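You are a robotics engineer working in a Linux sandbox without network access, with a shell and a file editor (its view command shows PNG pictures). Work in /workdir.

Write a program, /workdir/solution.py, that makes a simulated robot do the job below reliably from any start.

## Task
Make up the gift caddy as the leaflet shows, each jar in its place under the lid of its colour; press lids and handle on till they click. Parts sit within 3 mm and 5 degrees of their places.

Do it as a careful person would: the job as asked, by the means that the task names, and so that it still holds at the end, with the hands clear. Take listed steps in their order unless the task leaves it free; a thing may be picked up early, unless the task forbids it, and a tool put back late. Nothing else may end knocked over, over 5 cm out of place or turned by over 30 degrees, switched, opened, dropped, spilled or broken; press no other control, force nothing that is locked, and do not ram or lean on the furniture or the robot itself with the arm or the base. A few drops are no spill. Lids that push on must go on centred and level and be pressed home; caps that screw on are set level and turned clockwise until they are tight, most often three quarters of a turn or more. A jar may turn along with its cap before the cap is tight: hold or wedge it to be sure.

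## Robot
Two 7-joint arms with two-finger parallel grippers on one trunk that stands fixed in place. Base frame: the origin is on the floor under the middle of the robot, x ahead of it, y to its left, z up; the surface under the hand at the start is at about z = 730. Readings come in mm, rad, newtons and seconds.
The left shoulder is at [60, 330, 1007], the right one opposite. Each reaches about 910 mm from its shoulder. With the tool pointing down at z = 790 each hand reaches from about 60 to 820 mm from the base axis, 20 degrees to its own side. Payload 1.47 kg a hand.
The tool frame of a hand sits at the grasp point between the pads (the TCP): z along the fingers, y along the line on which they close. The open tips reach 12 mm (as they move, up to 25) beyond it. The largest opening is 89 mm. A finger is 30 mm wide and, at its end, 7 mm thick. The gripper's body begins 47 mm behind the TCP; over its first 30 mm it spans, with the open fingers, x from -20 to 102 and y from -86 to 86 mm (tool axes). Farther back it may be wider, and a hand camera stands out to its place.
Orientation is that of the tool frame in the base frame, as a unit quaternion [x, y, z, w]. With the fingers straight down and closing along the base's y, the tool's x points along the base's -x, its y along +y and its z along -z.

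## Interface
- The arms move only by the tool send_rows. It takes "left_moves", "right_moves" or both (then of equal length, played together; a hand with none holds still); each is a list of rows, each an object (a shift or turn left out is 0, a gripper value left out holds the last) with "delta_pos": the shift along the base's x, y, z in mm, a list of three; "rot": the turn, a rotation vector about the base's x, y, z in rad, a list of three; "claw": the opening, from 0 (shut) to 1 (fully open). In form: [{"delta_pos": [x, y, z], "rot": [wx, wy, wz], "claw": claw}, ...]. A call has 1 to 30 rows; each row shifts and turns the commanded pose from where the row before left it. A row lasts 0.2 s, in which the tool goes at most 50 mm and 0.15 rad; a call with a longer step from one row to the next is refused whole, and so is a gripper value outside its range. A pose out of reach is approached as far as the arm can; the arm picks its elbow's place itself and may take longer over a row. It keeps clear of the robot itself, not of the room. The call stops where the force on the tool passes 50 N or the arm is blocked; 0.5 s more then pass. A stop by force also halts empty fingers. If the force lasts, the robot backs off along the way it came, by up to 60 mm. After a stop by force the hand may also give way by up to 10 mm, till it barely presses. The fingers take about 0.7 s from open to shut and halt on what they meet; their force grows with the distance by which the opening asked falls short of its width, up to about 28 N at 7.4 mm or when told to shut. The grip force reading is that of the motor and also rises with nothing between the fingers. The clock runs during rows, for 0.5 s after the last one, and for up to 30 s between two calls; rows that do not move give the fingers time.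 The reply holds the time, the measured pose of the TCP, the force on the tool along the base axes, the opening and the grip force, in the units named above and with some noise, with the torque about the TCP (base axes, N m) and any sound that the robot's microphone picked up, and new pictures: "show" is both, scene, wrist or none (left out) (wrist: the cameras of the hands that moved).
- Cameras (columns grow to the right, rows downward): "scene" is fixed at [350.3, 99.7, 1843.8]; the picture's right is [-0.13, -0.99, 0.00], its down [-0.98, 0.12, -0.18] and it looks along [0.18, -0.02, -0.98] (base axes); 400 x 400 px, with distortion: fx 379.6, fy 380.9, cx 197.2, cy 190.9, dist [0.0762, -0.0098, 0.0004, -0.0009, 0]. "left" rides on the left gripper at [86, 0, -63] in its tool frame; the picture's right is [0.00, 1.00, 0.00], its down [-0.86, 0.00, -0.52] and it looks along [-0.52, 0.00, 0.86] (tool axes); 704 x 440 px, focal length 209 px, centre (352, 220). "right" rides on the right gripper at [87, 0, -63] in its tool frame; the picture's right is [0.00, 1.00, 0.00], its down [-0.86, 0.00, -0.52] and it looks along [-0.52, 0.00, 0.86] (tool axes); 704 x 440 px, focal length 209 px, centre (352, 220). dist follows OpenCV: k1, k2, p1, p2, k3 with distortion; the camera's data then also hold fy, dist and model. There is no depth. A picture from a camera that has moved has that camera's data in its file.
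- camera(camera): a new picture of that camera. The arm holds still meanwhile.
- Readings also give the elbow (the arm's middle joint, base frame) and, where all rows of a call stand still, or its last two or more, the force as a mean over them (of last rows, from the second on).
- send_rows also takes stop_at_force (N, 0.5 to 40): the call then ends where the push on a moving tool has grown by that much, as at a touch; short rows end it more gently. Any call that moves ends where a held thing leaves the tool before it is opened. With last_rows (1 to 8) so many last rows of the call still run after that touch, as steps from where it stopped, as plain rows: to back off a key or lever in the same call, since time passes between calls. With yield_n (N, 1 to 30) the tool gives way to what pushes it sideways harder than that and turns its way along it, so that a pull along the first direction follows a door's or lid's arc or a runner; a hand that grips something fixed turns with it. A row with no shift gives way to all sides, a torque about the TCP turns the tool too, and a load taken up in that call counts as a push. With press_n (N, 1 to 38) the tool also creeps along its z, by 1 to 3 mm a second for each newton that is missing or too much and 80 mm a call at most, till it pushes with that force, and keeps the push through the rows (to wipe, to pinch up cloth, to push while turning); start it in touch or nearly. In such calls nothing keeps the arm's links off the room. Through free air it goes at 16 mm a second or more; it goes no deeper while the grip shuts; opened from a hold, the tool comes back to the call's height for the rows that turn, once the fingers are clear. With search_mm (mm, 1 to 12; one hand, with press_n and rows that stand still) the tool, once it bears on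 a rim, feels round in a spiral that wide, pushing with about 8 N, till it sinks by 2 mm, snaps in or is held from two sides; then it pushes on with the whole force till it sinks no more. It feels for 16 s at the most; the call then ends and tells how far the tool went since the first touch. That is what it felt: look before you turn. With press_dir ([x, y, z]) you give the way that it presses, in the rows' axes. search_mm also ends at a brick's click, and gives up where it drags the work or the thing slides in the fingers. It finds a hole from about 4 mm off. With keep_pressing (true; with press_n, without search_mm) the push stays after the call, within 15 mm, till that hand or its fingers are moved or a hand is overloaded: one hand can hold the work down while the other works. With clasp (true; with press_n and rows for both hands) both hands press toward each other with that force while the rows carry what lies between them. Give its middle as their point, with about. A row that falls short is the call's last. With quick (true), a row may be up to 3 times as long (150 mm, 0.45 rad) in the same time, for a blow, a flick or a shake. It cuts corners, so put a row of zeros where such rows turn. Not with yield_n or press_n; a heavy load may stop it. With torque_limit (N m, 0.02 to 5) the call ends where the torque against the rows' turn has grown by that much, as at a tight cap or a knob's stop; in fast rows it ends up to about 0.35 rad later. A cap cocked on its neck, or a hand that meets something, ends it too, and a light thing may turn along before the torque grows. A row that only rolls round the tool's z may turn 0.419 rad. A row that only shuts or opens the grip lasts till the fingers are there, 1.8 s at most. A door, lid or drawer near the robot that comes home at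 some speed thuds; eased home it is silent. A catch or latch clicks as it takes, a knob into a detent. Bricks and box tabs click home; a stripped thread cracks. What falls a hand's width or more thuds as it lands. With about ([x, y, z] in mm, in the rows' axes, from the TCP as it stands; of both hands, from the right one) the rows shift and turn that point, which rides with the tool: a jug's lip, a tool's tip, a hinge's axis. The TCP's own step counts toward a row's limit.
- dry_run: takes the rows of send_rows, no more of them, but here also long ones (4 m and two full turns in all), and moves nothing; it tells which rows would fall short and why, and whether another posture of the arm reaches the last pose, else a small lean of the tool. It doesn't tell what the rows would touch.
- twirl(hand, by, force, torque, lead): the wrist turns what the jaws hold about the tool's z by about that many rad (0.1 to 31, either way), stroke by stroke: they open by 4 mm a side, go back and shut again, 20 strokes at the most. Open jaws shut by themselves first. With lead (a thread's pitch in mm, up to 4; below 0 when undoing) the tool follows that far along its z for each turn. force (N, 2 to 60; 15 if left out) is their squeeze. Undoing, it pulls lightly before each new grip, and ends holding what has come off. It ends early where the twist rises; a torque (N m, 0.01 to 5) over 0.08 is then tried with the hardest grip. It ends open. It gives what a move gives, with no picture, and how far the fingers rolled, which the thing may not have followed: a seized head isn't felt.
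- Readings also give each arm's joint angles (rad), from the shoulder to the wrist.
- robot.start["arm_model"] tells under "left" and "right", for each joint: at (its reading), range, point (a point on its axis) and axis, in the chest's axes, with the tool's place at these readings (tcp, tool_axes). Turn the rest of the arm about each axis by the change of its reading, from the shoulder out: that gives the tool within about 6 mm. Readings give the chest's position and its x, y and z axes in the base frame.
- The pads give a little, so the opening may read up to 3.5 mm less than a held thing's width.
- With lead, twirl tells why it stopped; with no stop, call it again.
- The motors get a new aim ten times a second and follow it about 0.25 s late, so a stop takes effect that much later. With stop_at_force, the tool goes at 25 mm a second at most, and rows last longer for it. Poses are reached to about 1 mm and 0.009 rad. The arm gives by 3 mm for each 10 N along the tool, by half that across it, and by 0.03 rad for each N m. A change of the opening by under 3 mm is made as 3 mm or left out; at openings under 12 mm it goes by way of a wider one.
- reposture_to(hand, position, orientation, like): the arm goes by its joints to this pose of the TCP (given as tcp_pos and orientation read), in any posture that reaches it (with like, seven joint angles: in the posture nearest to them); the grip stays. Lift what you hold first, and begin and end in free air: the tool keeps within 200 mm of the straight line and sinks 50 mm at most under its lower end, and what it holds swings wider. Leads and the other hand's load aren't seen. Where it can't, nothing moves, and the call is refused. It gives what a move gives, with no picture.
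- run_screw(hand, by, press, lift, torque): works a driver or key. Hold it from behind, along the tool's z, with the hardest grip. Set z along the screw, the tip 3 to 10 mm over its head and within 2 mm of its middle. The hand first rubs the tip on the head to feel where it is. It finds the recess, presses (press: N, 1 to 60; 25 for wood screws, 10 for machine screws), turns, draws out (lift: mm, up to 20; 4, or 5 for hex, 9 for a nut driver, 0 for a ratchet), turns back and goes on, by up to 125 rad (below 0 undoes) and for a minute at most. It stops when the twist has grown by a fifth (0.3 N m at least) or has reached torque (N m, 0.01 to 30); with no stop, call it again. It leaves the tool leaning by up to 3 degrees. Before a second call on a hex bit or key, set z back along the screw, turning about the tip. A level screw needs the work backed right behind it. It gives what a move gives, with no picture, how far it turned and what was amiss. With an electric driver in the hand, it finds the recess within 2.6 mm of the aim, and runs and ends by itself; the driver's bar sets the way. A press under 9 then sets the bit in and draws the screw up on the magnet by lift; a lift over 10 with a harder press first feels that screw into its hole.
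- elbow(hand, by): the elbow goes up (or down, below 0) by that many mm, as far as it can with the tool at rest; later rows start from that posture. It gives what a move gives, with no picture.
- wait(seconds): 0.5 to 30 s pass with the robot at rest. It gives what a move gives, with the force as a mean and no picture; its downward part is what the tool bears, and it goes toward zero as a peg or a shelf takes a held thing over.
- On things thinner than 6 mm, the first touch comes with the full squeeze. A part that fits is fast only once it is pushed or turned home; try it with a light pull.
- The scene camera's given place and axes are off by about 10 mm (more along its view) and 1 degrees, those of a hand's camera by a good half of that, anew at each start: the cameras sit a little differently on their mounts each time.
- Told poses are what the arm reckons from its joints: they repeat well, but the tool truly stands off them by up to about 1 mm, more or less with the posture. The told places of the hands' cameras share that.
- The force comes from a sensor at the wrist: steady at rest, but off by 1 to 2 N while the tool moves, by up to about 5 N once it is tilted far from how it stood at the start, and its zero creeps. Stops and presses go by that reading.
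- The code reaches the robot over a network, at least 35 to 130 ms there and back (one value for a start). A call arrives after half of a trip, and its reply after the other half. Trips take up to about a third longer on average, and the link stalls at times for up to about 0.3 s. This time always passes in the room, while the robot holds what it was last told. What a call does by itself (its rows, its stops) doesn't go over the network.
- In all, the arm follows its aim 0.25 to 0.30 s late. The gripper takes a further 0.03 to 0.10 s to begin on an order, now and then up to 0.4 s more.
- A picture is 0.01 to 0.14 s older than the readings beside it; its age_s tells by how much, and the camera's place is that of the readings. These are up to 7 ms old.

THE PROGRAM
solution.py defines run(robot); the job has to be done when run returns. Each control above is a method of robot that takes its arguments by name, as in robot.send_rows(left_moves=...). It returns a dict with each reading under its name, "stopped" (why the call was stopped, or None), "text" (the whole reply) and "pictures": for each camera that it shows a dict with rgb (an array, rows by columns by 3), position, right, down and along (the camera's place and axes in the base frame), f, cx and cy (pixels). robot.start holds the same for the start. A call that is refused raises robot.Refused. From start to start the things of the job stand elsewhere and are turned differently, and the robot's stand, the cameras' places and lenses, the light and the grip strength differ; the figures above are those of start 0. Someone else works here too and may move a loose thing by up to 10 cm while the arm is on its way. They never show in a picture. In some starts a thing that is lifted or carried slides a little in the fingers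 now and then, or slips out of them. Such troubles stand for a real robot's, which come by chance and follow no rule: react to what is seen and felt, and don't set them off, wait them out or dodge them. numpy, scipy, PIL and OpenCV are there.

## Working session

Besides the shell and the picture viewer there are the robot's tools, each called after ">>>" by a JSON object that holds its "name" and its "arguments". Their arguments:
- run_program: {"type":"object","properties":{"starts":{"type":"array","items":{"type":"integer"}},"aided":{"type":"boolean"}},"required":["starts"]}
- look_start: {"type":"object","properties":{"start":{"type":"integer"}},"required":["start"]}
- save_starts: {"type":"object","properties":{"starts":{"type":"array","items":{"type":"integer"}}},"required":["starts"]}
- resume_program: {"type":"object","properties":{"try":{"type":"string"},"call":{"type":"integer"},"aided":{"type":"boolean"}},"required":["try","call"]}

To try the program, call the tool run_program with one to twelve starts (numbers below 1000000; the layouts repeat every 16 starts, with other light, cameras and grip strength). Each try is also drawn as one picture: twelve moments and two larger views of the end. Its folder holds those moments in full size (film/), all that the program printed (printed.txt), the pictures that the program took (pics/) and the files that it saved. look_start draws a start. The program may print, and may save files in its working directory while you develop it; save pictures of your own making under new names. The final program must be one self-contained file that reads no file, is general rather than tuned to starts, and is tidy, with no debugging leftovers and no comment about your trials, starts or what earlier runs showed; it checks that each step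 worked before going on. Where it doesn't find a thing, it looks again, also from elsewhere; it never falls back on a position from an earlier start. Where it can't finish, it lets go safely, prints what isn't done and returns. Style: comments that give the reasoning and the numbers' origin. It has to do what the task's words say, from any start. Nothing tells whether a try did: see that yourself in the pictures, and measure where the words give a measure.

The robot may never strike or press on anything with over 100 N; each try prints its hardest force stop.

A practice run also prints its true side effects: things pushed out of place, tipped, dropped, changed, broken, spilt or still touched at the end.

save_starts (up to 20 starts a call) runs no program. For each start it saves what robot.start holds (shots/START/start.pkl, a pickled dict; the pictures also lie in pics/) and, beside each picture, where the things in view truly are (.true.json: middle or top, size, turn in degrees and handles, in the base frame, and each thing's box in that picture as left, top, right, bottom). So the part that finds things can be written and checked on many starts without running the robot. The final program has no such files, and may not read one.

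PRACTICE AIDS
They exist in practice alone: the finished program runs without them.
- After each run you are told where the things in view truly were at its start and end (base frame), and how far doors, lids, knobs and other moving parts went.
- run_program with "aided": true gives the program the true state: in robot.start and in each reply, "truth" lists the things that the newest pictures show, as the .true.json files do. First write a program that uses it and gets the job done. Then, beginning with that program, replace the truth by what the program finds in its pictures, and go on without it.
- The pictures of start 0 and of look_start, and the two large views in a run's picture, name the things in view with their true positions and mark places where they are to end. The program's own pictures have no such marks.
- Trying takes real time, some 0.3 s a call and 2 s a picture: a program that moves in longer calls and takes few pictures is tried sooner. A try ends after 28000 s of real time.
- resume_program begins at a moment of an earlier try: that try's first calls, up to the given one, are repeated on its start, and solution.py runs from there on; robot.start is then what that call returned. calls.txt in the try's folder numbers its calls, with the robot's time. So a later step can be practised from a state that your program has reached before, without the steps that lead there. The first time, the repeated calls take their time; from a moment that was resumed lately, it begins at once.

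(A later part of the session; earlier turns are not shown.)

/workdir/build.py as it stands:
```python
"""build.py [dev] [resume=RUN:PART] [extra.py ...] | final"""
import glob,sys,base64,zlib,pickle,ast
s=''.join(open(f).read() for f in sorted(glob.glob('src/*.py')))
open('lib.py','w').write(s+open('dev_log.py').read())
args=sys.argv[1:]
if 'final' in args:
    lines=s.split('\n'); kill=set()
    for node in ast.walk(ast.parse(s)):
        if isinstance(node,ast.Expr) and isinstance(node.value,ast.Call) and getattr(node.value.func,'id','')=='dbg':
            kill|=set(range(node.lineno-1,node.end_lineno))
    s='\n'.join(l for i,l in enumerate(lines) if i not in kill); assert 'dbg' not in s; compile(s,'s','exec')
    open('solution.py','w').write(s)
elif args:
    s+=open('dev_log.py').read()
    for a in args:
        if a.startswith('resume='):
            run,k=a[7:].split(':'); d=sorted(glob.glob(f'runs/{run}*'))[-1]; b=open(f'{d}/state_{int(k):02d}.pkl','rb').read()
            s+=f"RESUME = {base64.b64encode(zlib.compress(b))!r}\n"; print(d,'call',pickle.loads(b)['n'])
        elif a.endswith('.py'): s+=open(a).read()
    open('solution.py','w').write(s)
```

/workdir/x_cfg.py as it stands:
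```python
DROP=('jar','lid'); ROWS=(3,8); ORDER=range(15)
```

```bash
cd /workdir && cat src/90_job.py
```

```text
# ---------------------------------------------------------------- the job

class Job(Table):

    # ------------------------------------------------------------ getting about

    def way_to(self, arm, goal, then=(), like=None, styles=None):
        """An empty hand rather swings, which also sets its posture. A full one rather goes straight,
        and if it can, high enough for a load that slides."""
        obstacles = self.obstacles(arm)
        ways = (route(arm, arm.joints, arm.pose, goal, arm.skin(slide), obstacles, swings, then, like)
                for slide in ((SLIDE, 0) if arm.load else (0,)) for swings in styles or (not arm.load, bool(arm.load)))
        return next(filter(None, ways), None)

    def travel(self, arm, way):
        if not way:
            raise Trouble(f"the {arm.side} hand has no clear way")
        if not way.swings:
            arm.move(*way.up, *way.down)
        elif arm.move(*way.up) and arm.swing(way.down[0], way.joints):
            arm.move(*way.down[1:])
        elif not arm.stopped:
            # The robot has refused the swing.
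            return self.travel(arm, self.way_to(arm, way.down[-1], styles=[False]))
        if arm.load:
            self.check_hold(arm)
        if arm.stopped or steps_between(arm.pose, way.down[-1], 12) > 1:
            raise Trouble(f"the {arm.side} hand didn't get there: {arm.stopped or 'out of reach'}")

    def retire(self, arm):
        """Takes an arm to its resting place; if the other one is in its way, that one goes first."""
        if np.linalg.norm((arm.pose - arm.rest)[:3, 3]) > 10:
            way, other = self.way_to(arm, arm.rest), self.other(arm)
            if not way:
                self.travel(other, self.way_to(other, other.rest))
            self.travel(arm, way or self.way_to(arm, arm.rest))

    def visit(self, arm, poses):
        """Takes the empty hand to the first of the poses that it can get to, and looks."""
        obstacles = self.obstacles(arm)
        for T in poses:
            if arm.reaches(T) and clearance(carry(T, hand_skin(89)), obstacles) > 25:
                way = self.way_to(arm, T)
                if way:
                    self.travel(arm, way)
                    arm.grip(WIDE_OPEN)
                    return [self.look(arm)]
        return []

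    def watch(self, arm, thing):
        """Has the free hand look at what the other one holds, from beside its fingers."""
        T, blind = thing.pose, self.other(arm).hand() + self.solids(thing)
        points = carry(T, thing.kind.shape.edges[::6, :3])
        target = points.mean(axis=0) - 25 * UP

        def merit(tool):
            eye = carry(tool, CAMERA_AT)
            seen = ~np.any([solid.hides(eye, points) for solid in blind], axis=0)
            return seen.mean() * (0.3 + abs(unit(target - eye) @ thing.parent.pose[:3, 1])) / np.linalg.norm(target - eye) * (eye[2] - TABLE) ** 0.5

        bearings = arm.bearing(target) + np.arange(-60, 61, 15)
        poses = [outlook(target, *how) for how in itertools.product(bearings, (35, 45, 55), (230, 290))]
        return self.visit(arm, sorted(poses, key=merit, reverse=True))

    def lookouts(self, place):
        """The hands that are free to look at a place, the nearer one first."""
        return sorted((arm for arm in self.arms if not arm.load), key=lambda arm: np.linalg.norm(place - arm.linkage.shoulder))

    def tour(self, arm, stops):
        """The views from some stops, each a list of poses to choose from."""
        if not self.other(arm).load:
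            self.retire(self.other(arm))
        return [view for poses in stops for view in self.visit(arm, poses)]

    def search_at(self, thing, T, looks=2):
        """The sightings of a thing from three sides of where it is thought to be. One that lies off
        to the side counts half, and is followed up."""
        place = carry(T, thing.kind.shape.middle)
        arm = self.lookouts(place)[0]
        views = self.tour(arm, [outlooks(arm, place, aside) for aside in (0, -50, 50)])
        if not views:
            return []
        plan = Plan(views, place[:2] - 250, place[:2] + 250)
        # What falls may have pushed its neighbours away.
        for part in self.jars + self.lids:
            if (part is not thing and not part.parent and np.linalg.norm(part.pose[:3, 3] - place) < 220
                    and self.fitted(part, views, dict(x=4, y=4))[1] < FAINT):
                for merit, moved in self.locate(part, plan, thing):
                    if merit > SURE:
                        part.lay(moved)
        found = self.locate(thing, plan)
        for merit, T in found:
            if looks > 1 and np.linalg.norm((carry(T, thing.kind.shape.middle) - place)[:2]) > 40:
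                return [(merit / 2, T)] + self.search_at(thing, T, looks - 1)
        return found

    def find_again(self, thing):
        """Searches for a thing at its last place; while it shows at best faintly, also all over the table."""
        dbg("find again", thing.name)
        found = self.search_at(thing, thing.pose)
        for arm in self.lookouts(thing.pose[:3, 3]):
            if not any(merit > SURE for merit, _ in found):
                views = self.tour(arm, [[T] for T in overviews(arm)])
                for merit, T in self.locate(thing, Plan(views, *WHOLE_TOP)) if views else ():
                    found += [(merit / 2, T)] + self.search_at(thing, T)
        if not found:
            raise Trouble(f"can't find the {thing.name}")
        thing.lay(max(found, key=lambda seen: seen[0])[1])
        dbg("found", thing.name, round(tilt_of(thing.pose)), thing.pose[:3, 3].round(), truth=(thing, thing.pose))

    # ------------------------------------------------------------ taking and leaving

    def check_hold(self, arm):
        thing = arm.load
        if arm.opening < 0.5 * thing.kind.width:
            # The arm stops about half a second after a thing has left it.
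            place = thing.pose[:2, 3] + np.clip((thing.origin - thing.pose)[:2, 3], -70, 70)
            thing.lay(pose((*place, thing.origin[2, 3]), thing.origin[:3, :3]))
            arm.load, thing.lost = None, True
            raise Trouble(f"the {thing.name} slipped out of the fingers")

    def choose(self, thing, start, goals, arms=None, kind=None):
        """How a thing is most easily taken at the start and put at one of the goals; None if it
        can't be. In a tight spot a round thing is also tried from the sides between the usual ones."""
        kind, arms = kind or thing.kind, arms or [arm for arm in self.arms if not arm.load]
        tries = (self.best_choice(thing, kind, arms, start, goals, aside) for aside in ((0, 5, -5) if kind.is_round else (0,)))
        return next(filter(None, tries), None)

    def best_choice(self, thing, kind, arms, start, goals, aside):
        options = []
        poses = [T @ standing(0, 0, 0, aside) @ turn for T in kind.as_gripped(start) for turn in kind.turns]
        for arm in arms:
            # The other arm will go out of the way, unless it still holds the thing.
            before, after = (self.obstacles(arm, thing, other_rests=rests) for rests in (not self.other(arm).load, True))
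            for grasp in kind.grasps:
                takes = [(cost, T) for cost, T in easiest(arm, poses, grasp, kind.gaps[0], before, 3)
                         if can_close(T @ grasp, kind, before)]
                puts = takes and easiest(arm, [goal @ turn for goal in goals for turn in kind.turns], grasp, kind.gaps[1], after, 3)
                # A grasp is the safer the deeper, the nearer the middle and the more square-on it is.
                risk = np.linalg.norm(grasp[:3, 3]) / 8 + 40 * (1 - np.abs(grasp[:3, 1]).max())
                options += [(a + b + risk + np.linalg.norm(turn_between(A, B)) / 2, arm, before, after, grasp, A, B)
                            for a, A in takes for b, B in puts]
        for cost, arm, before, after, grasp, A, B in sorted(options, key=lambda option: option[0])[:12]:
            above, over = backed(A @ grasp, RISE), raised(B @ grasp, RISE)
            loaded = np.vstack([hand_skin(kind.width), carry(inverse(grasp), kind.shape.skin)])
            # Either the arm begins in a usual posture, or in that which leads to one at the goal.
            backward = (way[-1] for q in itertools.islice(arm.linkage.postures(over), 1)
                        for way in [straight(arm, q, over, above)] if way)
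            for joints in itertools.chain(itertools.islice(arm.linkage.postures(above), 2), backward):
                if (route(arm, joints, above, over, loaded, after, False, [B @ grasp]) and
                        route(arm, arm.rest_joints, arm.rest, above, hand_skin(kind.gaps[0]), before, True, [A @ grasp], joints)):
                    dbg(f"{thing.name}: {arm.side} cost {cost:.1f} tilt {180 - tilt_of(A @ grasp):.0f} x {grasp[0, 3]:.0f}",
                        f"yaw {yaw_of(A @ grasp):.0f} -> {yaw_of(B @ grasp):.0f}", joints)
                    return Choice(arm, kind, grasp, inverse(start) @ A, joints, B)
        return None

    def free_spots(self, thing, rests, count):
        """A thing's poses on some bare places with room for the fingers, the handiest first."""
        spots = np.array(list(itertools.product(range(400, 701, 30), range(-270, 391, 30), [TABLE + 8])))
        room = np.min([solid.distance(spots) for solid in self.solids(thing) + self.ground[:1]], axis=0)
        # Half way to the caddy both arms are likely to reach it.
        aim = (thing.pose + 2 * self.caddy.pose)[:3, 3] / 3 * (0.75, 1, 1)
        spots = sorted(spots[room > max(62, thing.kind.half + 10)], key=lambda spot: np.linalg.norm(spot - aim))
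        return [standing(x, y, TABLE) @ rest for x, y, _ in spots[:3 * count:3] for rest in rests]

    def move_aside(self, thing, suits):
        """Sets a loose thing down on a bare spot that suits; tells whether there was a way."""
        grips = [thing.kind, thing.kind.spare] * (not thing.parent)
        for grip, goal in itertools.product(filter(None, grips), self.free_spots(thing, thing.kind.rests, 10)):
            choice = self.choose(thing, thing.pose, [goal], kind=grip)
            if choice and suits(choice.goal):
                dbg("aside", thing.name)
                self.take(thing, choice)
                self.set_down(choice.arm, [choice.goal])
                return True
        return False

    def drag(self, thing, gain):
        """Presses the shut fingertips on a thing that lies, and draws it some way over the table:
        to where it has more room, or in from afar. Tells whether there was a way with such a gain."""
        if thing.parent or thing.kind is JARS or not thing.colour:
            return False
        points, others = carry(thing.pose, thing.kind.shape.skin[:, :3]), self.solids(thing) + self.ground[:1]

        def merit(shift):
            gaps = np.min([solid.distance(points + shift) for solid in others], axis=0)
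            return gaps.clip(max=30).mean() + 3 * min(0, gaps.min()) - 0.3 * max(0, (points + shift)[:, 0].mean() - 700)

        along = unit(thing.pose[:3, 2 if thing in self.jars else 0] * (1, 1, 0))
        merits = {turn: (merit(DRAG / 2 * spin(UP, turn) @ along) + merit(DRAG * spin(UP, turn) @ along)) / 2 for turn in range(0, 360, 20)}
        for turn in sorted(merits, key=merits.get, reverse=True)[:5]:
            way = spin(UP, turn) @ along
            # A jar rolls half as far as the tips go, so they begin a little behind its top.
            spot = carry(thing.pose, thing.kind.paint[:, :3].mean(axis=0)) - 10 * way + 50 * UP
            depth = 100 * min(solid.entry(spot, [spot - 100 * UP])[0] for solid in thing.solids())
            if depth == 100 or merits[turn] < merit(0) + gain:
                continue
            for lean, aside, arm in itertools.product((0, 15, 30, 45, 58, 68), (0, 30, -30, 60, -60, 90, -90), self.arms):
                T = fingertips_on(spot - depth * UP, tool_axes(arm.bearing(spot) + aside, lean))
                end, obstacles = shifted(T, DRAG * way), self.obstacles(arm, thing, other_rests=True)
                if all(easiest(arm, [between(T, end, share)], pose(), 0, obstacles, 1) for share in (0, 0.5, 1)):
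                    dbg("  drag", arm.side, T[:3, 3], way, lean, aside, round(merits[turn] - merit(0), 1))
                    self.retire(self.other(arm))
                    arm.grip(0)
                    self.travel(arm, self.way_to(arm, backed(T, RISE), [T, end]))
                    thing.lost = True
                    if not arm.move(raised(T, 10), raised(T, -22), step=5, guard=3):
                        dbg("   touch", (arm.pose - T)[:3, 3], arm.force - arm.idle_force)
                        arm.wipe(DRAG * way)
                        dbg("   wiped", (arm.pose - T)[:3, 3], arm.force - arm.idle_force)
                    arm.move(backed(arm.pose, RISE), step=15)
                    thing.put(shifted(thing.pose, DRAG * way))
                    self.find_again(thing)
                    return True
        return False

    def make_room(self, thing):
        """Does what it can to give the fingers room at a thing, and tells whether it could. A short
        divider may go in before its twin; the nearest jar or lid can go to a bare spot."""
        skin = carry(thing.pose, thing.kind.shape.skin)
        gaps = {part: clearance(skin, part.solids(), 90) for part in self.parts if part is not thing and not part.parent}
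        near = sorted((part for part in gaps if gaps[part] < 90), key=gaps.get)
        for part in near:
            if part.kind is thing.upright_kind is SHORT and gaps[part] < 40:
                self.install(part)
                return True
        return self.drag(thing, 3) or any(
            self.move_aside(part, lambda T: clearance(skin, part.kind.shape.at(T), 100) == 100) for part in near) or self.drag(thing, -1)

    def take_by(self, thing, method, failure):
        """Takes a thing by the choice that the method gives for its pose. Where there is none, the
        thing is first set down where there is one, or else its neighbours are taken away."""
        for _ in range(16):
            choice = method(thing.pose)
            if choice:
                self.take(thing, choice)
                return choice
            if thing.parent in self.arms or not (self.move_aside(thing, method) or self.make_room(thing)):
                break
        raise Impasse(failure)

    def set_upright(self, thing):
        """Takes up a thing that has fallen over. A jar or lid is set on a bare spot, turned as far as
        one grip can turn it. Anything else stays in the hand, for the other one to take it over."""
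        failure = f"no hand can set the {thing.name} upright"
        if thing.kind.righted:
            choice = self.take_by(thing, lambda start: self.choose(thing, start, self.free_spots(thing, thing.kind.righted, 3)), failure)
            return self.set_down(choice.arm, [choice.goal])
< truncated lines 251-363 >
... clearly better than the grasp as it was made."""
        thing = arm.load
        pads = arm.pose @ pose((0, 0, tip_length(thing.kind.width) - 8))
        kept = self.fitted(thing, views, dict(x=3, z=4, pitch=3), pads)
        slid = max((self.fitted(thing, views, dict(x=7, z=7, pitch=7), pads, raised(thing.pose, -by))
                    for by in np.linspace(0, SLIDE, 3)), key=lambda pair: pair[1])
        has_slid = slid[1] > max(kept[1] + 0.12, 0.6 * SURE)
        dbg("  in hand", len(views), round(kept[1], 2), round(slid[1], 2), "SLID" * has_slid, (slid[0] - thing.pose)[:3, 3], truth=(thing, thing.pose))
        return (slid if has_slid else kept)[0], has_slid

    def sight(self, arm):
        """Looks where the caddy is now and how the load sits in the fingers. Gives the views.

        The hand's own camera sees a flat part edge-on and tells depth to only 3 mm. So the other
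        hand comes to look from the side, but for a jar or lid that has had no mishap and shows no slide."""
        thing, views = arm.load, [self.look(arm)]
        doubted = arm.mishaps or not thing.kind.is_round
        if doubted or self.in_hand(arm, views)[1]:
            views += self.watch(self.other(arm), thing)
            T, has_slid = self.in_hand(arm, views)
            thing.put(T if has_slid or doubted else thing.pose, arm)
            dbg("  held", truth=(thing, thing.pose))
        if thing is self.handle:
            self.refit(thing, views, dict(x=1, y=1, z=1, roll=0.5, pitch=0.5, yaw=0.5))
        known, spans = self.caddy.pose, dict(x=8, y=8, yaw=3)
        if not self.refit(self.caddy, views, spans):
            # Either it has been moved, or the light is poor.
            self.find_again(self.caddy)
            if steps_between(known, self.caddy.pose, 10) > 1:
                raise Trouble("the caddy has been moved")
            self.caddy.put(self.fitted(self.caddy, views, spans)[0])
        return views

    def confirm(self, part, hands, spans):
        """Checks that a part sits in the caddy as it was meant to; in doubt also from another side.
        The pictures tell its height to about 3 mm."""
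        meant, views = part.local, [self.look(hand) for hand in hands]
        for aside in (None, -30 * hands[0].sign):
            part.local = meant
            if aside:
                views += self.visit(hands[0], outlooks(hands[0], part.pose[:3, 3], aside))
            self.refit(self.caddy, views, dict(x=5, y=5, yaw=2))
            seen = self.refit(part, views, spans)
            if seen and carry(part.local - meant, part.kind.shape.skin)[:, 2].max() < 5:
                return
        part.lost = not seen
        raise Trouble(f"the {part.name} doesn't sit right")

    def lower(self, arm, goal, guard=4):
        """Moves the load to a pose, gently, and tells how far above it the load has stopped."""
        thing = arm.load
        arm.move(raised(goal, -1.5) @ inverse(thing.local), step=3, guard=guard)
        self.check_hold(arm)
        dbg("  lowered", (thing.pose - goal)[:3, 3], arm.force - arm.idle_force, bool(arm.stopped))
        return (thing.pose - goal)[2, 3]

    def line_up(self, arm, goal, *heights):
        thing = arm.load
        arm.move(*[raised(goal, height) @ inverse(thing.local) for height in heights], step=5, guard=4)
        self.check_hold(arm)

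    # ------------------------------------------------------------ the steps

    def seat_of(self, thing):
        """The pose in which the hand lets a thing go at its place."""
        T = raised(self.caddy.pose @ thing.seat, CARD_FALL * (thing is self.card))
        return pose(T[:3, 3]) if thing.upright_kind.is_round else T

    def is_seated(self, part):
        """Whether a flat part stands in its slot, or a jar anywhere in its cell."""
        kind, seat = part.upright_kind, self.caddy.pose @ part.seat
        corners = list(itertools.product((-kind.half, kind.half), [0], (0, 40)))
        miss = min(np.linalg.norm(carry(part.pose - seat @ turn, corners), axis=1).max() for turn in kind.turns)
        return miss < (12 if kind is JARS else 5) and kind not in (LIDS, HANDLES)

    def turn_caddy(self, home):
        """Takes the caddy and sets it down near its home, facing the robot as nearly as one
        hand can manage. The handle goes in most easily with the caddy at -8 degrees."""
        caddy = self.caddy
        left = abs(wrapped(yaw_of(caddy.pose) + 8))
        yaws = [-8] + [yaw for yaw in (0, -16, 8, -24, 16, 24, -156, 156, -164, 164) if abs(wrapped(yaw + 8)) < left - 5]
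        for yaw, shift in itertools.product(yaws, itertools.product((-15, -30, 0), (0, 15, -15, 30))):
            goal = standing(*(home + shift), TABLE, yaw)
            clear = clearance(carry(goal, CADDY.skin), self.solids(caddy) + self.ground[:1]) > 10
            choice = clear and self.choose(caddy, caddy.pose, [goal])
            if choice:
                dbg("caddy goal", shift, yaw)
                self.take(caddy, choice)
                return self.set_down(choice.arm, [goal])
        raise Trouble("no hand can turn the caddy")

    def face_caddy(self):
        """Sets the empty caddy anew if its pocket faces away, where no hand could slot the card in,
        or if the handle, which takes the longest reach, could not be brought to it with a little to
        spare. So far out an arm barely spans half a turn, so it may go by stages."""
        home = self.caddy.pose[:2, 3]
        for _ in range(3):
            nudged = self.caddy.pose @ standing(4, 0, 0, 2)
            if abs(yaw_of(nudged)) < 30 and self.choose(self.handle, self.handle.pose, [nudged @ self.handle.seat]):
                return
            self.persist(self.turn_caddy, home)

    def put_jar(self, arm, jar):
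        turn, _ = self.bring(arm, FLOOR + JAR_HEIGHT)
        seat = self.seat_of(jar) @ turn
        self.line_up(arm, seat, (jar.pose - seat)[2, 3] - 3, 8)
        if arm.stopped or self.lower(arm, seat) > 8:
            raise Trouble(f"the {jar.name} doesn't go into its cell")
        self.let_go(arm, self.caddy)
        jar.put(pose((*jar.pose[:2, 3], TABLE + FLOOR)), self.caddy)
        self.confirm(jar, [arm], dict(x=8, y=8))

    def put_lid(self, arm, lid):
        jar = self.jars[self.lids.index(lid)]
        turn, views = self.bring(arm, LIDS_TOP, back=60)
        self.refit(jar, views, dict(x=8, y=8))
        home = pose(jar.pose[:3, 3] + LID_HOME * UP) @ turn
        self.line_up(arm, home, (lid.pose - home)[2, 3] - 2, 16)
        # A lid that has slid over the neck stops 2 mm short of home, one on the neck's rim 10 mm.
        if arm.stopped or self.lower(arm, home) > 6.5:
            raise Trouble(f"the {lid.name} caught on the jar's rim")
        clicked, grip = arm.press(22, 7), arm.pose
        self.let_go(arm, self.caddy)
        lid.put(pose((*lid.pose[:2, 3], home[2, 3])), self.caddy)
        if not clicked:
            self.push_home(arm, lid, LID_HEIGHT)
        self.centre(arm, lid, grip)
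        jar.put(raised(lid.pose, -LID_HOME), self.caddy)

    def centre(self, arm, lid, grip):
        """A jar has 7 mm of play in its cell, so it is shifted by its closed lid till it stands in
        the middle. Lid and caddy are measured in one picture, and the hand returns to the very
        pose that it gripped in; that way the camera's own errors drop out."""
        for tries_left in range(3, -1, -1):
            arm.move(raised(grip, RISE))
            left_at, views = lid.pose, [self.look(arm)]
            seen = self.refit(self.caddy, views, dict(x=5, y=5, yaw=2)) and self.refit(lid, views, dict(x=9, y=9))
            miss, sprung = ((T - lid.pose)[:3, 3] * (1, 1, 0) for T in (self.seat_of(lid), left_at))
            dbg("  miss", miss, seen, truth=(lid, self.seat_of(lid)))
            if not seen or np.linalg.norm(miss) < 1.3 or not tries_left:
                break
            if np.linalg.norm(sprung) > 3:
                grip = shifted(grip, -sprung)
            if arm.move(raised(grip, RISE - 10), grip, step=5, guard=4):
                arm.grip(0)
                grip = shifted(arm.pose, miss)
                arm.move(raised(arm.pose, 4), raised(grip, 4), grip, step=3, guard=12)
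                lid.put(shifted(lid.pose, miss), self.caddy)
                grip = arm.pose
                arm.grip(LIDS.gaps[1])
        if np.linalg.norm(miss) > 3:
            print(f"The {lid.name} stands {np.linalg.norm(miss):.0f} mm off its place.")

    def put_flat(self, arm, part):
        """Slots in a divider or the card. Each is only 2 or 3 mm shorter than its slot, so one
        corner goes in first, a little inside; that end is then laid against the slot's end, drawn
        back by the play, and the other end let down. The card also slides down the caddy's wall."""
        is_card = part is self.card
        mouth, play = (POCKET_TOP - POCKET_FLOOR - CARD_FALL, 1.5) if is_card else (RIM - FLOOR, 1.0)
        turn, _ = self.bring(arm, LIDS_TOP if is_card else RIM)
        seat, end = self.seat_of(part) @ turn, -np.sign(part.local[0, 0])
        slope = np.degrees(5.5 / part.kind.half)    # 11 mm between the two corners

        def at(along, height, tipped=1, across=2 * is_card):
            tip = swung(Y, end * slope * tipped, end * part.kind.half * X)
            return seat @ pose((end * along, across, height)) @ tip @ inverse(part.local)

        clear = (part.pose - seat)[2, 3] - 3
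        entered = arm.move(at(-2.5, clear, 1, -5 * is_card), at(-2.5, mouth + 6, 1, -5 * is_card), step=5, guard=4)
        entered = entered and arm.move(at(-2.5, mouth + 5), at(-2.5, mouth - 7), step=2, guard=6)
        dbg("  entered", entered, (inverse(seat) @ part.pose)[:3, 3], arm.force - arm.idle_force)
        if entered:
            arm.move(at(play + 1.5, mouth - 7), step=2, guard=6)
            dbg("  flush", (inverse(seat) @ part.pose)[:3, 3], arm.force - arm.idle_force, bool(arm.stopped))
            seat = shifted(seat, seat[:3, 0] * end * 1.5)
            arm.move(at(0, mouth - 7), at(0, mouth - 7, 0), step=2, guard=6)
            dbg("  level", (inverse(seat) @ part.pose)[:3, 3], arm.force - arm.idle_force, bool(arm.stopped))
        if not entered or self.lower(arm, seat, guard=8) > 5:
            raise Trouble(f"the {part.name} doesn't go into its slot")
        self.let_go(arm, self.caddy)
        part.local = part.seat @ turn
        self.confirm(part, [arm, self.other(arm)], dict(x=3, y=1, z=6, roll=3, pitch=3))
        part.local = part.seat @ turn

    def put_handle(self, arm, handle):
        turn, _ = self.bring(arm, SOCKET_TOP)
        seat = self.seat_of(handle) @ turn
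        self.line_up(arm, seat, (handle.pose - seat)[2, 3] - 3)
        # The sockets leave each leg 1 mm of play; if one lands on the rim, the hand feels around.
        for x, y, yaw in ((0, 0, 0), (1.4, 0, 0), (-1.4, 0, 0), (0, 1.4, 0), (0, -1.4, 0), (0, 0, 0.6), (0, 0, -0.6)):
            self.line_up(arm, seat @ standing(x, y, 0, yaw), SOCKET_TOP - HANDLE_HOME + 6)
            if self.lower(arm, seat @ standing(x, y, 0, yaw)) < 8:
                break
        else:
            raise Trouble("the handle doesn't go into its sockets")
        clicked = arm.press(22, 5)
        self.let_go(arm, self.caddy)
        handle.put(seat, self.caddy)
        if not clicked:
            self.push_home(arm, handle, BAR + 8)

    def push_home(self, arm, thing, top):
        """Presses on the middle of a thing's top with the shut fingertips, for a catch that takes
        more than the pads' friction passes on."""
        for lean in (0, 6, 12):
            touch = fingertips_on(carry(thing.pose, top * UP), arm.pose[:3, :3] @ spin(Y, lean))
            if arm.reaches(raised(touch, 15)):
                break
        arm.grip(0)
        arm.move(raised(touch, 15), raised(touch, -4), step=3, guard=4)
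        dbg("  tips on", (arm.pose - touch)[:3, 3], arm.force - arm.idle_force)
        clicked = arm.press(38, 8)
        arm.move(raised(touch, RISE - 20))
        arm.grip(thing.kind.gaps[1])
        if not clicked:
            raise Trouble(f"the {thing.name} didn't click")

    def install(self, part):
        put = (self.put_jar if part in self.jars else self.put_lid if part in self.lids
               else self.put_handle if part is self.handle else self.put_flat)
        if not part.parent and self.is_seated(part):
            # It was out of sight for a while, or has fallen into its place.
            part.put(pose((*part.pose[:2, 3], TABLE + part.seat[2, 3]), part.pose[:3, :3]), self.caddy)
        else:
            if part.parent not in self.arms or part.kind is not part.upright_kind:
                self.fetch(part)
            put(part.parent, part)
        part.done = True

    def regroup(self, keep):
        """Gets ready for another try. A jar or lid is set down, to be gripped anew, unless it is the
        one to keep and has failed only once in this grip. Then all that has gone astray is looked for."""
        for arm in self.arms:
            thing = arm.load
            if thing and thing.upright_kind.is_round and (thing not in keep or thing.kind.righted or arm.mishaps > 1):
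                self.set_down(arm, self.free_spots(thing, arm.mishaps < 2 and thing.kind.righted or thing.kind.rests, 4))
        for thing in [self.caddy] + self.parts:
            if thing.lost:
                self.find_again(thing)

    def persist(self, step, *how):
        """Tries a step up to ten times."""
        for tries_left in range(9, -1, -1):
            try:
                self.regroup(how)
                return step(*how)
            except Trouble as trouble:
                dbg("TROUBLE", trouble)
                if not tries_left or isinstance(trouble, Impasse):
                    raise
                for arm in self.arms:
                    if arm.load:
                        arm.mishaps += 1
                        arm.move(raised(arm.pose, 25), step=10, guard=10)

    def stand_down(self):
        """Puts back what a hand still holds, as well as it can, and takes both hands away."""
        for arm in self.arms:
            with contextlib.suppress(Trouble, self.robot.Refused):
                if arm.load:
                    with contextlib.suppress(Trouble):
                        self.hover(arm, [arm.load.origin], 25)
                if arm.load:
                    self.lower(arm, raised(arm.load.pose, TABLE - arm.load.pose[2, 3]))
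                    self.let_go(arm, None)
                self.retire(arm)

    def run(self):
        try:
            self.survey()
            self.face_caddy()
            for part in self.parts:
                if not part.done:
                    self.persist(self.install, part)
        except (Trouble, self.robot.Refused) as trouble:
            print(f"Stopped: {trouble}. Not in place: {', '.join(part.name for part in self.parts if not part.done)}.")
        self.stand_down()


def run(robot):
    Job(robot).run()
```

```bash
cd /workdir && sed -n 250,366p src/90_job.py
```

```text
            return self.set_down(choice.arm, [choice.goal])
        givers = [arm for arm in self.arms if self.to_place(thing, MEETINGS[0], [self.other(arm)])]
        self.take_by(thing, lambda start: givers and self.choose(thing, start, MEETINGS, givers), failure)

    def offer(self, thing):
        """Holds a thing upright in mid-air so that the other hand can take it, and has that one look."""
        giver, grasp = thing.parent, inverse(thing.local)
        self.retire(self.other(giver))
        for _, goal in easiest(giver, MEETINGS, grasp, thing.kind.width, self.obstacles(giver), 12):
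            way = self.way_to(giver, goal @ grasp)
            if way:
                self.travel(giver, way)
                if self.to_place(thing, thing.pose):
                    break
        self.refit(thing, [self.look(giver)] + self.watch(self.other(giver), thing), TUMBLING)

    def to_place(self, thing, start, arms=None):
        return self.choose(thing, start, [self.seat_of(thing)], arms, thing.upright_kind)

    def fetch(self, thing):
        """Takes a thing so that it can go to its place."""
        for _ in range(4):
            if thing.kind is not thing.upright_kind and not thing.parent:
                self.set_upright(thing)
        if thing.parent in self.arms:
            self.offer(thing)
        self.take_by(thing, functools.partial(self.to_place, thing), f"no hand can take the {thing.name} to its place")

    def set_down(self, arm, spots):
        """Puts the load on the table, at the easiest of some spots."""
        thing = arm.load
        spot = self.hover(arm, spots, 30)
        if self.lower(arm, spot) > SLIDE:
            self.fixtures.append(cylinder(30, 0, SLIDE).placed(standing(*thing.pose[:2, 3], TABLE)))
            raise Trouble(f"something is in the way of the {thing.name}")
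        self.let_go(arm, None)
        thing.lay(pose((*thing.pose[:2, 3], spot[2, 3]), spot[:3, :3]))
        thing.lost = not self.refit(thing, [self.look(arm)], dict(x=8, y=8, yaw=3))
        if thing.lost:
            self.find_again(thing)

    def take(self, thing, choice):
        arm, kind, grasp, turn, giver = choice.arm, choice.kind, choice.grasp, choice.turn, self.other(choice.arm)
        if not giver.load:
            self.retire(giver)
        arm.grip(kind.gaps[0])
        T = thing.pose @ turn @ grasp
        approach = functools.partial(self.way_to, arm, backed(T, RISE), [T], choice.joints)
        way = approach(styles=[True])
        if not way:
            self.retire(arm)
        self.travel(arm, way or approach())
        spans = dict(x=8, y=8) if kind.is_round else dict(x=8, y=6, yaw=2)
        if not self.refit(thing, [self.look(arm)], spans) and not giver.load:
            thing.lost = True
            raise Trouble(f"the {thing.name} has been moved")
        T, above = thing.pose @ turn @ grasp, arm.pose
        arrived = arm.move(backed(T, RISE - 5), backed(T, -kind.sink), step=5, guard=4)
        arrived = arrived or np.linalg.norm((T - arm.pose)[:3, 3]) < 2
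        if arrived:
            arm.grip(0)
        if not arrived or abs(arm.opening - kind.width) > min(3.5, kind.width / 2):
            dbg("  no grip", arm.opening, arm.stopped, (T - arm.pose)[:3, 3])
            arm.grip(kind.gaps[0])
            arm.move(above)
            raise Trouble(f"the fingers missed the {thing.name}")
        # The pads centre it between them and square it up; along them it stays where it stood.
        slip = (inverse(arm.pose) @ T)[:3, 3] * (1, 0, 1)
        if giver.load:
            giver.load = None
            giver.grip(thing.kind.gaps[1])
            giver.move(giver.pose @ pose(-2 * RISE * UP), step=15)
            self.retire(giver)
        else:
            thing.origin = thing.pose
        thing.parent, thing.local, thing.kind = arm, pose(slip) @ inverse(grasp), kind
        arm.load, arm.clicked, arm.mishaps = thing, False, 0
        dbg("  gripped", arm.opening, slip, arm.force - arm.idle_force)
        if not kind.is_round and not arm.move(backed(arm.pose, 15), step=5, guard=20):
            dbg("  stuck", arm.force - arm.idle_force)
            self.check_hold(arm)
            self.let_go(arm, None)
            raise Trouble(f"the {thing.name} sticks in its stand")

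    def let_go(self, arm, parent):
        thing = arm.load
        thing.put(thing.pose, parent)
        arm.load = None
        arm.grip(thing.kind.gaps[1])
        arm.move(backed(arm.pose, RISE), step=15)

    def hover(self, arm, goals, height, back=0):
        """Brings the load to that height above the easiest of some goals and, if wished, a little
        back so that it hides less. Gives that goal, turned as it suits the arm."""
        thing, obstacles = arm.load, self.obstacles(arm)
        grasp, kind = inverse(thing.local), thing.kind
        puts = easiest(arm, [goal @ turn for goal in goals for turn in kind.turns], grasp, kind.gaps[1], obstacles, 6 * len(goals), spare=0)
        for _, T in sorted(puts, key=lambda put: put[0] + np.linalg.norm(turn_between(thing.pose, put[1])) / 2)[:24]:
            above = drawn_in(arm, shifted(T, height * UP - back * T[:3, 0]) @ grasp)
            way = clearance(carry(above, arm.skin()), obstacles) > 0 and self.way_to(arm, above, [T @ grasp])
            if way:
                self.travel(arm, way)
                return T
        raise Trouble(f"the {thing.name} can't be brought to its place")

    def bring(self, arm, clear_of, back=0):
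        """Brings the load over its place, clear of things of that height, and looks. Gives the turn
        in which it is to go in, and the views."""
        seat = self.seat_of(arm.load)
        return inverse(seat) @ self.hover(arm, [seat], TABLE + clear_of + HOVER - seat[2, 3], back), self.sight(arm)

    def in_hand(self, arm, views):
        """The load's pose as the views show it, and whether it has slid between the pads. That
        counts only where it fits the pictures clearly better than the grasp as it was made."""
        thing = arm.load
        pads = arm.pose @ pose((0, 0, tip_length(thing.kind.width) - 8))
        kept = self.fitted(thing, views, dict(x=3, z=4, pitch=3), pads)
```

```bash
cd /workdir && python build.py && cat mc.py | head -120
```

```text
"""mc.py KIND FROM TO [-v] [-f]: mock recovery for random landings (KIND jar|lid|flip|div|handle)"""
from dv import *
import time,sys,os,signal
lib.NOSAVE=True
V_='-v' in sys.argv
lib.dbg=lambda *a,**k: print('     ',*a) if V_ else None
STATES=sorted(glob.glob('runs/02[24]*/state_*.pkl')+glob.glob('runs/01[89]*/state_*.pkl'))
def load(f):
    st=pickle.load(open(f,'rb')); r=R(); r.start=dict(FIRST,**st['start'])
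    J=Job(r); lib._restore(J,st); rest(J); return J
if not os.path.exists('tmp/first.pkl'):
    s=logs.load('runs/022_start30')[0][2]; s['pictures']={h: dict(position=[0,0,0],right=X,down=Y,along=UP) for h in('left','right')}; pickle.dump(s,open('tmp/first.pkl','wb'))
FIRST=pickle.load(open('tmp/first.pkl','rb'))
def rest(J):
    for a in J.arms: a.pose,a.joints,a.opening,a.load=a.rest,a.rest_joints,88.8,None
def landing(kind,seed):
    rng=np.random.default_rng(seed); parts=dict(jar=range(3,9),inv=range(3,9),cell=range(3,9),lid=range(9,15),flip=range(9,15),div=range(3),handle=[16])[kind]
    k=rng.choice(parts); F=[f for f in STATES if f.endswith(f'_{k:02d}.pkl') and 'room' in pickle.load(open(f,'rb'))]; f=F[rng.integers(len(F))]
    J=load(f); th=J.parts[k]; th.origin=th.pose; S=J.solids(th)+J.ground[:1]
    way=(J.seat_of(th)-th.pose)[:3,3]*(1,1,0); K=th.kind if kind=='lid' else th.kind.fallen
    if kind=='inv': K=K.fallen
    if kind=='cell':
        o=rng.choice([j for j in J.jars if not j.parent]); T=J.caddy.pose@o.seat@pose((*rng.uniform(-6,6,2),0))
        th.lay(T@swung(X,180,35*UP) if seed%2 else T); return J,th,f
    base=pose() if kind=='lid' else K.shape.resting(K.lies)
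    while True:
        p=th.pose[:3,3]+unit(way)*rng.uniform(0,min(200,np.linalg.norm(way)))*(0.3 if kind=='handle' else 1)+rng.normal(size=3)*25
        T=standing(p[0],p[1],TABLE,rng.uniform(-180,180) if kind!='handle' else yaw_of(th.pose)+rng.normal()*10)@base
        if clearance(carry(T,K.shape.skin),S)>0 and p[0]>330: break
    a=rng.uniform(0,6.3); d=unit(np.cross(T[:3,2],UP))*rng.choice((1,-1)) if kind=='jar' else np.array([np.cos(a),np.sin(a),0])
    for _ in range(int(rng.uniform(0,dict(jar=120,lid=80,flip=120).get(kind,20))/2)):
        N=shifted(T,2*d)
        if clearance(carry(N,K.shape.skin),S)<=0 or N[0,3]<330: break
        T=N
    th.kind=K; th.put(T); return J,th,f
def mock(J,out):
    def take(thing,ch):
        arm=ch.arm; giver=J.other(arm); kind=ch.kind
        T=thing.pose@ch.turn@ch.grasp; out.append(('over' if giver.load else 'take')+f':{thing.name.split()[0][:3]}{arm.side[0]}{180-tilt_of(T):.0f}')
        rest(J); arm.pose=T; arm.joints=straight(arm,ch.joints,backed(T,RISE),T)[-1]; arm.opening=kind.width; arm.load=thing; arm.mishaps=0
        if not kind.is_round: arm.joints=straight(arm,arm.joints,T,backed(T,15))[-1]; arm.pose=backed(T,15)
        thing.parent,thing.local,thing.kind=arm,inverse(ch.grasp),kind
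    def set_down(arm,goals):
        th=arm.load; th.lay(J.hover(arm,goals,30)); rest(J)
    def travel(arm,way):
        if not way: raise Trouble('no way')
        arm.joints=straight(arm,way.joints,*way.down)[-1]; arm.pose=way.down[-1]
    def put(arm,p): p.put(J.seat_of(p),J.caddy); rest(J)
    J.take,J.set_down,J.travel=take,set_down,travel; J.put_flat=J.put_jar=J.put_lid=J.put_handle=put
    def find_again(th): rest(J); out.append('PUSH'); th.lost=False
    J.find_again=find_again; J.retire=lambda a:None
    for a in J.arms:
        a.wipe=lambda s:None; a.grip=lambda o,a=a: setattr(a,'opening',o)
        a.move=lambda *g,a=a,**k: setattr(a,"pose",g[-1]) or True
    J.look=lambda a:None; J.watch=lambda *a:[]; J.refit=lambda *a:True
def late(*a): raise Trouble('timeout')
if __name__=='__main__':
  kind=sys.argv[1]; A=[a for a in sys.argv[2:] if a[0]!='-']
  seeds=range(int(A[0]),int(A[1])) if '-f' not in sys.argv else map(int,A)
  signal.signal(signal.SIGALRM,late)
  for seed in seeds:
    J,th,f=landing(kind,seed); out=[]; mock(J,out); t=time.time(); m=carry(th.pose,th.kind.shape.skin[:,:3].mean(0))
    signal.alarm(240)
    J.regroup=lambda k,r=J.regroup: (out.append('|'),r(k))
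    try: J.persist(J.install,th); res='ok'
    except Trouble as e: res='FAIL '+str(e)[:20]
    signal.alarm(0)
    print(kind,seed,m[:2].round().astype(int),res,*out,f'{time.time()-t:.0f}s',flush=True)
```

```bash
cd /workdir && export OMP_NUM_THREADS=1 && (timeout 550 sh -c 'python mc.py jar 0 14; python mc.py div 0 8' > tmp/mc_a.txt 2>&1 &) ; timeout 550 sh -c 'python mc.py lid 0 8; python mc.py flip 0 8; python mc.py handle 0 6' > tmp/mc_b.txt 2>&1; cat tmp/mc_a.txt tmp/mc_b.txt
```

```text
jar 0 [522 287] ok | take:oral0 take:oral32 take:oral8 16s
jar 1 [769 271] ok | take:grel0 take:grel32 take:grel22 15s
jar 2 [404 407] ok | take:oral32 take:oral0 2s
jar 3 [702 221] ok | PUSH take:blul0 take:blul32 take:blul8 17s
jar 4 [667 240] ok | take:blul32 take:blul8 3s
jar 5 [522 191] ok | take:blul32 take:blul0 3s
jar 6 [715 330] ok | take:grel20 take:grer30 3s
jar 7 [654 271] ok | take:oral0 take:oral32 take:oral8 7s
lid 0 [ 638 -117] ok | take:oral15 3s
lid 1 [576 -93] ok | take:grel22 2s
lid 2 [ 527 -227] ok | take:oral38 1s
lid 3 [ 841 -119] ok | take:blur38 1s
lid 4 [777 -94] ok | take:blur30 1s
lid 5 [644 -45] ok | take:blul8 3s
lid 6 [374 -92] ok | take:grel22 1s
lid 7 [ 698 -127] ok | take:orar8 2s
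flip 0 [ 616 -135] ok | take:oral58 take:orar37 3s
flip 1 [ 584 -107] ok | take:grel58 take:grer37 3s
flip 2 [ 528 -225] ok | take:oral58 take:orar37 2s
flip 3 [ 835 -118] ok | take:blur58 take:blur30 19s
flip 4 [761 -91] ok | take:blur58 take:blul37 6s
flip 5 [644 -45] ok | take:blur58 take:blul37 3s
flip 6 [371 -97] ok | take:grel58 take:grer37 3s
flip 7 [ 696 -117] ok | take:orar58 take:oral37 3s
handle 0 [ 678 -261] FAIL no hand can set the  | PUSH PUSH PUSH PUSH PUSH PUSH PUSH PUSH PUSH PUSH PUSH PUSH PUSH PUSH PUSH PUSH 3s
handle 1 [ 683 -390] ok | take:hanr15 over:hanl0 2s
handle 2 [ 692 -252] FAIL no hand can set the  | PUSH PUSH 1s
handle 3 [ 690 -321] ok | take:hanr0 over:hanl45 2s
handle 4 [ 640 -316] FAIL no hand can set the  | PUSH PUSH PUSH PUSH PUSH PUSH PUSH PUSH PUSH PUSH PUSH PUSH PUSH PUSH PUSH PUSH 3s
handle 5 [ 628 -302] ok | take:hanr30 over:hanl45 4s
```

```bash
cd /workdir && sleep 100; cat tmp/mc_a.txt | tail -n +9; python build.py dev x_cfg.py x_drop.py; cat dev_log.py; cat tl.py; cat ev.py
```

```text
jar 8 [671 298] ok | take:blul0 take:blul32 take:blul0 8s
jar 9 [623 354] ok | take:grel30 take:grel32 take:grer30 5s
jar 10 [624 282] ok | take:blul32 take:blul8 3s
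jar 11 [863 460] ok | PUSH take:redl30 take:redl32 take:redl8 7s
jar 12 [575 283] ok | take:pinl0 take:pinl32 take:pinl0 9s
jar 13 [546 179] ok | take:orar15 take:orar32 take:oral8 9s
div 0 [580 -24] ok | take:secl0 over:secr24 4s
div 1 [571 240] ok | take:secl0 take:redl0 take:firl0 over:firr46 8s
div 2 [461 150] ok | take:pinl0 PUSH take:secl0 over:secr24 18s
div 3 [628  74] ok | PUSH PUSH take:secl0 over:secr24 5s
div 4 [613 -65] ok | take:secl0 over:secr12 2s
div 5 [466  93] ok | PUSH take:secl0 over:secr12 7s
div 6 [630 119] ok | PUSH PUSH take:firl0 over:firr36 8s
div 7 [536 167] ok | PUSH take:secl0 over:secr36 2s


# ---- DEV ONLY: log every call
import pickle as _pk, time as _tm
_S = dict(t=0, truth=[], n=0, f=None)
def dbg(*a, truth=None, loud=False):
    s = ' '.join(str(x) for x in a)
    if truth and _S['truth']:
        thing, T = truth; key = thing.name.split()[-1].replace('jar', 'cracker')
        c = [t for t in _S['truth'] if key in t['name'] and (thing.colour in (None, 'pale') or key == 'handle' or thing.colour in t['name'])]
        h = dict(caddy=23, divider=20, cracker=35, lid=7, card=34, handle=72)[key]
        mid = carry(T, (-4 * (key == 'caddy'), 0, h))
        if c:
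            t = min(c, key=lambda t: np.linalg.norm(mid - t['centre'])); s += f"  ERR {mid - t['centre']}"
    if _S['f'] is None: _S['f'] = open('dbg.txt', 'w')
    print(f"{_S['n']:3d} {_S['t']:5.0f} {s}", file=_S['f'], flush=True)
    if s.startswith('cpu'): print(f"{_S['n']} t{_S['t']:.0f} {s[:150]}")
class _Logged:
    def __init__(s, robot):
        s._r = robot; s.Refused = robot.Refused; s.start = robot.start; s._f = open('log.pkl', 'wb'); s._put('start', {}, robot.start)
    def _put(s, name, kw, r):
        if isinstance(r, dict) and r.get('pictures'):
            r = dict(r, pictures={k: dict(v, rgb=cv2.imencode('.png', v['rgb'])[1]) for k, v in r['pictures'].items()})
        _pk.dump((name, kw, r), s._f); s._f.flush()
    def __getattr__(s, name):
        f = getattr(s._r, name)
        def call(**kw):
            _S['n'] += 1
            try: r = f(**kw)
            except s.Refused as e:
                s._put(name, kw, 'REFUSED ' + str(e)); dbg('   REFUSED', name, str(e)[:200], loud=True); raise
            s._put(name, kw, r); _S['t'] = r.get('t', _S['t'])
            if r.get('pictures') and r.get('truth'): _S['truth'] = r['truth']
            if r.get('stopped') and 'changed by' not in r['stopped']: dbg('   [stop]', r['stopped'][:150], loud=True)
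            if r.get('heard'): dbg('   [heard]', r['heard'], loud=r['heard'] != 'snap')
            return r
        return call
RESUME = None; NOSAVE = False
def _state(job):
    own = {id(x): i for i, x in enumerate(job.arms + [job.caddy] + job.parts)}
    return dict(n=_S['n'], mounts=[a.mount for a in job.arms], idle=[a.idle_force for a in job.arms], white=[a.white for a in job.arms],
                things=[(own.get(id(t.parent)), t.local) for t in [job.caddy] + job.parts],
                fixtures=[(s.T, s.half, s.is_round) for s in job.fixtures + job.ground[1:]], room=(job.ground[0].corner, job.ground[0].room.clip(0, 60).round().astype(np.uint8)),
                start={k: v for k, v in job.arms[0].robot.start.items() if k in ('arm_model', 'chest position', 'chest axes')})
def _restore(job, st):
    own = job.arms + [job.caddy] + job.parts
    for a, m, f in zip(job.arms, st['mounts'], st['idle']): a.mount, a.idle_force = m, f
    for a, w in zip(job.arms, st.get('white', ())): a.white = w
    for t, (p, l) in zip(own[2:], st['things']): t.parent, t.local = None if p is None else own[p], l
    S = [Solid(*x) for x in st['fixtures']]; c = Clutter.__new__(Clutter); c.corner, c.room = st['room'][0], np.where(st['room'][1] == 60, 80, st['room'][1]).astype(np.float32)
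    job.fixtures, job.ground = S[:-2], [c, S[-1]]; job.add_wall(S[-2])
_look = Table.look
def _tagged(job, arm):
    v = _look(job, arm); v.n, v.side = _S['n'], arm.side; return v
Table.look = _tagged
def _record(job, thing, views, spans, frame, T):
    plain = lambda S: [(s.T, s.half, s.is_round) for s in S]
    with open(_S.get('fits', 'fits.pkl'), 'ab') as f:
        _pk.dump(dict(name=thing.name, T=T, frame=frame, spans=spans, held=thing.parent in job.arms, placed=thing.parent is job.caddy, others=plain(job.solids(thing)),
                      views=[(v.n, v.side, v.camera, plain(v.blind)) for v in views if hasattr(v, 'n')], truth=_S['truth']), f)
_fitted = Table.fitted
def _recorded(job, thing, views, spans, frame=None, guess=None, kind=None):
    if guess is None: _record(job, thing, views, spans, frame, thing.pose)
    return _fitted(job, thing, views, spans, frame, guess, kind)
Table.fitted = _recorded
_persist = Job.persist
def _saving(job, step, *how):
    if step == job.install:
        part = how[0]
        if RESUME and part.parent is job.caddy: return
        if 'fits' not in _S and not NOSAVE: _pk.dump(_state(job), open(f'state_{job.parts.index(part):02d}.pkl', 'wb'))
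    return _persist(job, step, *how)
Job.persist = _saving
_run = run
def run(robot):
    np.set_printoptions(precision=1, suppress=True, linewidth=170, sign=' ')
    t = _tm.process_time()
    robot = _Logged(robot)
    if RESUME:
        import base64, zlib
        st = _pk.loads(zlib.decompress(base64.b64decode(RESUME))); _S['n'] = st['n']
        robot.start = dict(robot.start, **st['start'])
        robot.start['pictures'] = {h: dict(position=[0, 0, 0], right=X, down=Y, along=UP) for h in ('left', 'right')}
        Job.survey = lambda job: _restore(job, st)
    job = Job(robot); job.run()
    if _S['truth']:
        r = robot.camera(camera='scene'); _pk.dump(r.get('truth'), open('end_truth.pkl', 'wb'))
    dbg('cpu', round(_tm.process_time() - t), loud=True)
"""tl.py RUN: troubles in short"""
import glob,sys,re
for d in sorted(sum((glob.glob(f'runs/{p}*') for p in sys.argv[1:]),[])):
    out=[]
    for l in open(d+'/dbg.txt'):
        m=re.match(r'\s*(\d+)\s+(\d+)\s+(.*)',l)
        if not m: continue
        n,t,s=m.groups()
        if s.startswith('TROUBLE') and 'slipped' not in s: out.append(f'{n}:'+s[8:].replace('the ','').replace('has been ',''))
        elif 'slipped' in s: out.append(f'\n  {n}:SLIP '+s[12:].split(' slipped')[0])
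        elif s.startswith('found'):
            m=re.match(r'found (.*) (\d+) \[(.*?)\](?:\s+ERR \[(.*)\])?',s); e=max(abs(float(x)) for x in m.group(4).split()) if m.group(4) else 0
            p=[int(float(x)) for x in m.group(3).split()]; out.append(f'F{m.group(2)}({p[0]},{p[1]})'+(f'ERR{e:.0f}' if e>4 else ''))
        elif s.startswith('drag'): out.append(f'{n}:drag')
        elif s.startswith('RESULT FAIL'): out.append('FAIL!')
        elif s.startswith(('REFUSED','aside')): out.append(f'{n}:'+s[:12])
        elif s.startswith('[stop]') and not re.search('held thing|has grown',s): out.append(f'{n}:'+s[7:70])
        elif 'SLID' in s and 'hand 2' in s: out.append(f'{n}:slid')
    p=open(d+'/printed.txt').read().strip().split('\n')
    print(d[5:],'; '.join(out).replace('; \n','\n'),'|',*[x[:70] for x in p[-3:]])
"""ev.py RUN...: deviations (caddy frame) of the end state from end_truth.pkl"""
import glob,sys,pickle,numpy as np,os
CELLS = dict(red=(36, 72), yellow=(36, 0), green=(36, -72), pink=(-36, 72), blue=(-36, 0), orange=(-36, -72))
def devs(T):
    c=[t for t in T if t['name']=='gift caddy']
    if not c: return None
    c=c[0]; items=[]
    a=np.radians(c['yaw']+90); R=np.array([[np.cos(a),-np.sin(a)],[np.sin(a),np.cos(a)]]); o=np.array(c['centre'][:2])+R@(4,0)
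    for t in T:
        n=t['name']; p=(np.array(t['centre'][:2])-o)@R; z=t['centre'][2]
        if 'long' in n: w=(0,0,756)
        elif 'short' in n: w=(0,36*np.sign(p[1]),756)
        elif 'lid' in n: w=(*CELLS[n.split()[0]],803)
        elif 'jar' in n: w=(*CELLS[n.split()[0]],771)
        elif 'card' in n: w=(-78.5,0,768)
        elif 'handle' in n: w=(0,0,z)
        else: continue
        items.append((n[:3]+n.split()[-1][0],np.array(w,float),np.r_[p,z]-w))
    # the told yaw is rounded to a degree: refine it from the parts
    A=[(w,d) for n,w,d in items if np.linalg.norm(d)<6]
    if len(A)>4:
        k=np.clip(sum(w[0]*d[1]-w[1]*d[0] for w,d in A)/sum(w[0]**2+w[1]**2 for w,d in A),-.009,.009)
        items=[(n,w,d-k*np.array([-w[1],w[0],0])) for n,w,d in items]
    return [(n,d) for n,w,d in items]
if __name__=='__main__':
  np.set_printoptions(precision=1,suppress=True)
  for d in sorted(sum((glob.glob(f'runs/{p}*') for p in sys.argv[1:]),[])):
    if not os.path.exists(d+'/end_truth.pkl'): continue
    D=devs(pickle.load(open(d+'/end_truth.pkl','rb')))
    if D is None: print(d[5:],'no caddy'); continue
    bad=[(n,x) for n,x in D if np.linalg.norm(x)>1.9 or abs(x[2])>1.4]
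    print(d[5:],len(D),' '.join(f'{n}{x}' for n,x in bad[:5]),'...'*(len(bad)>5))
```

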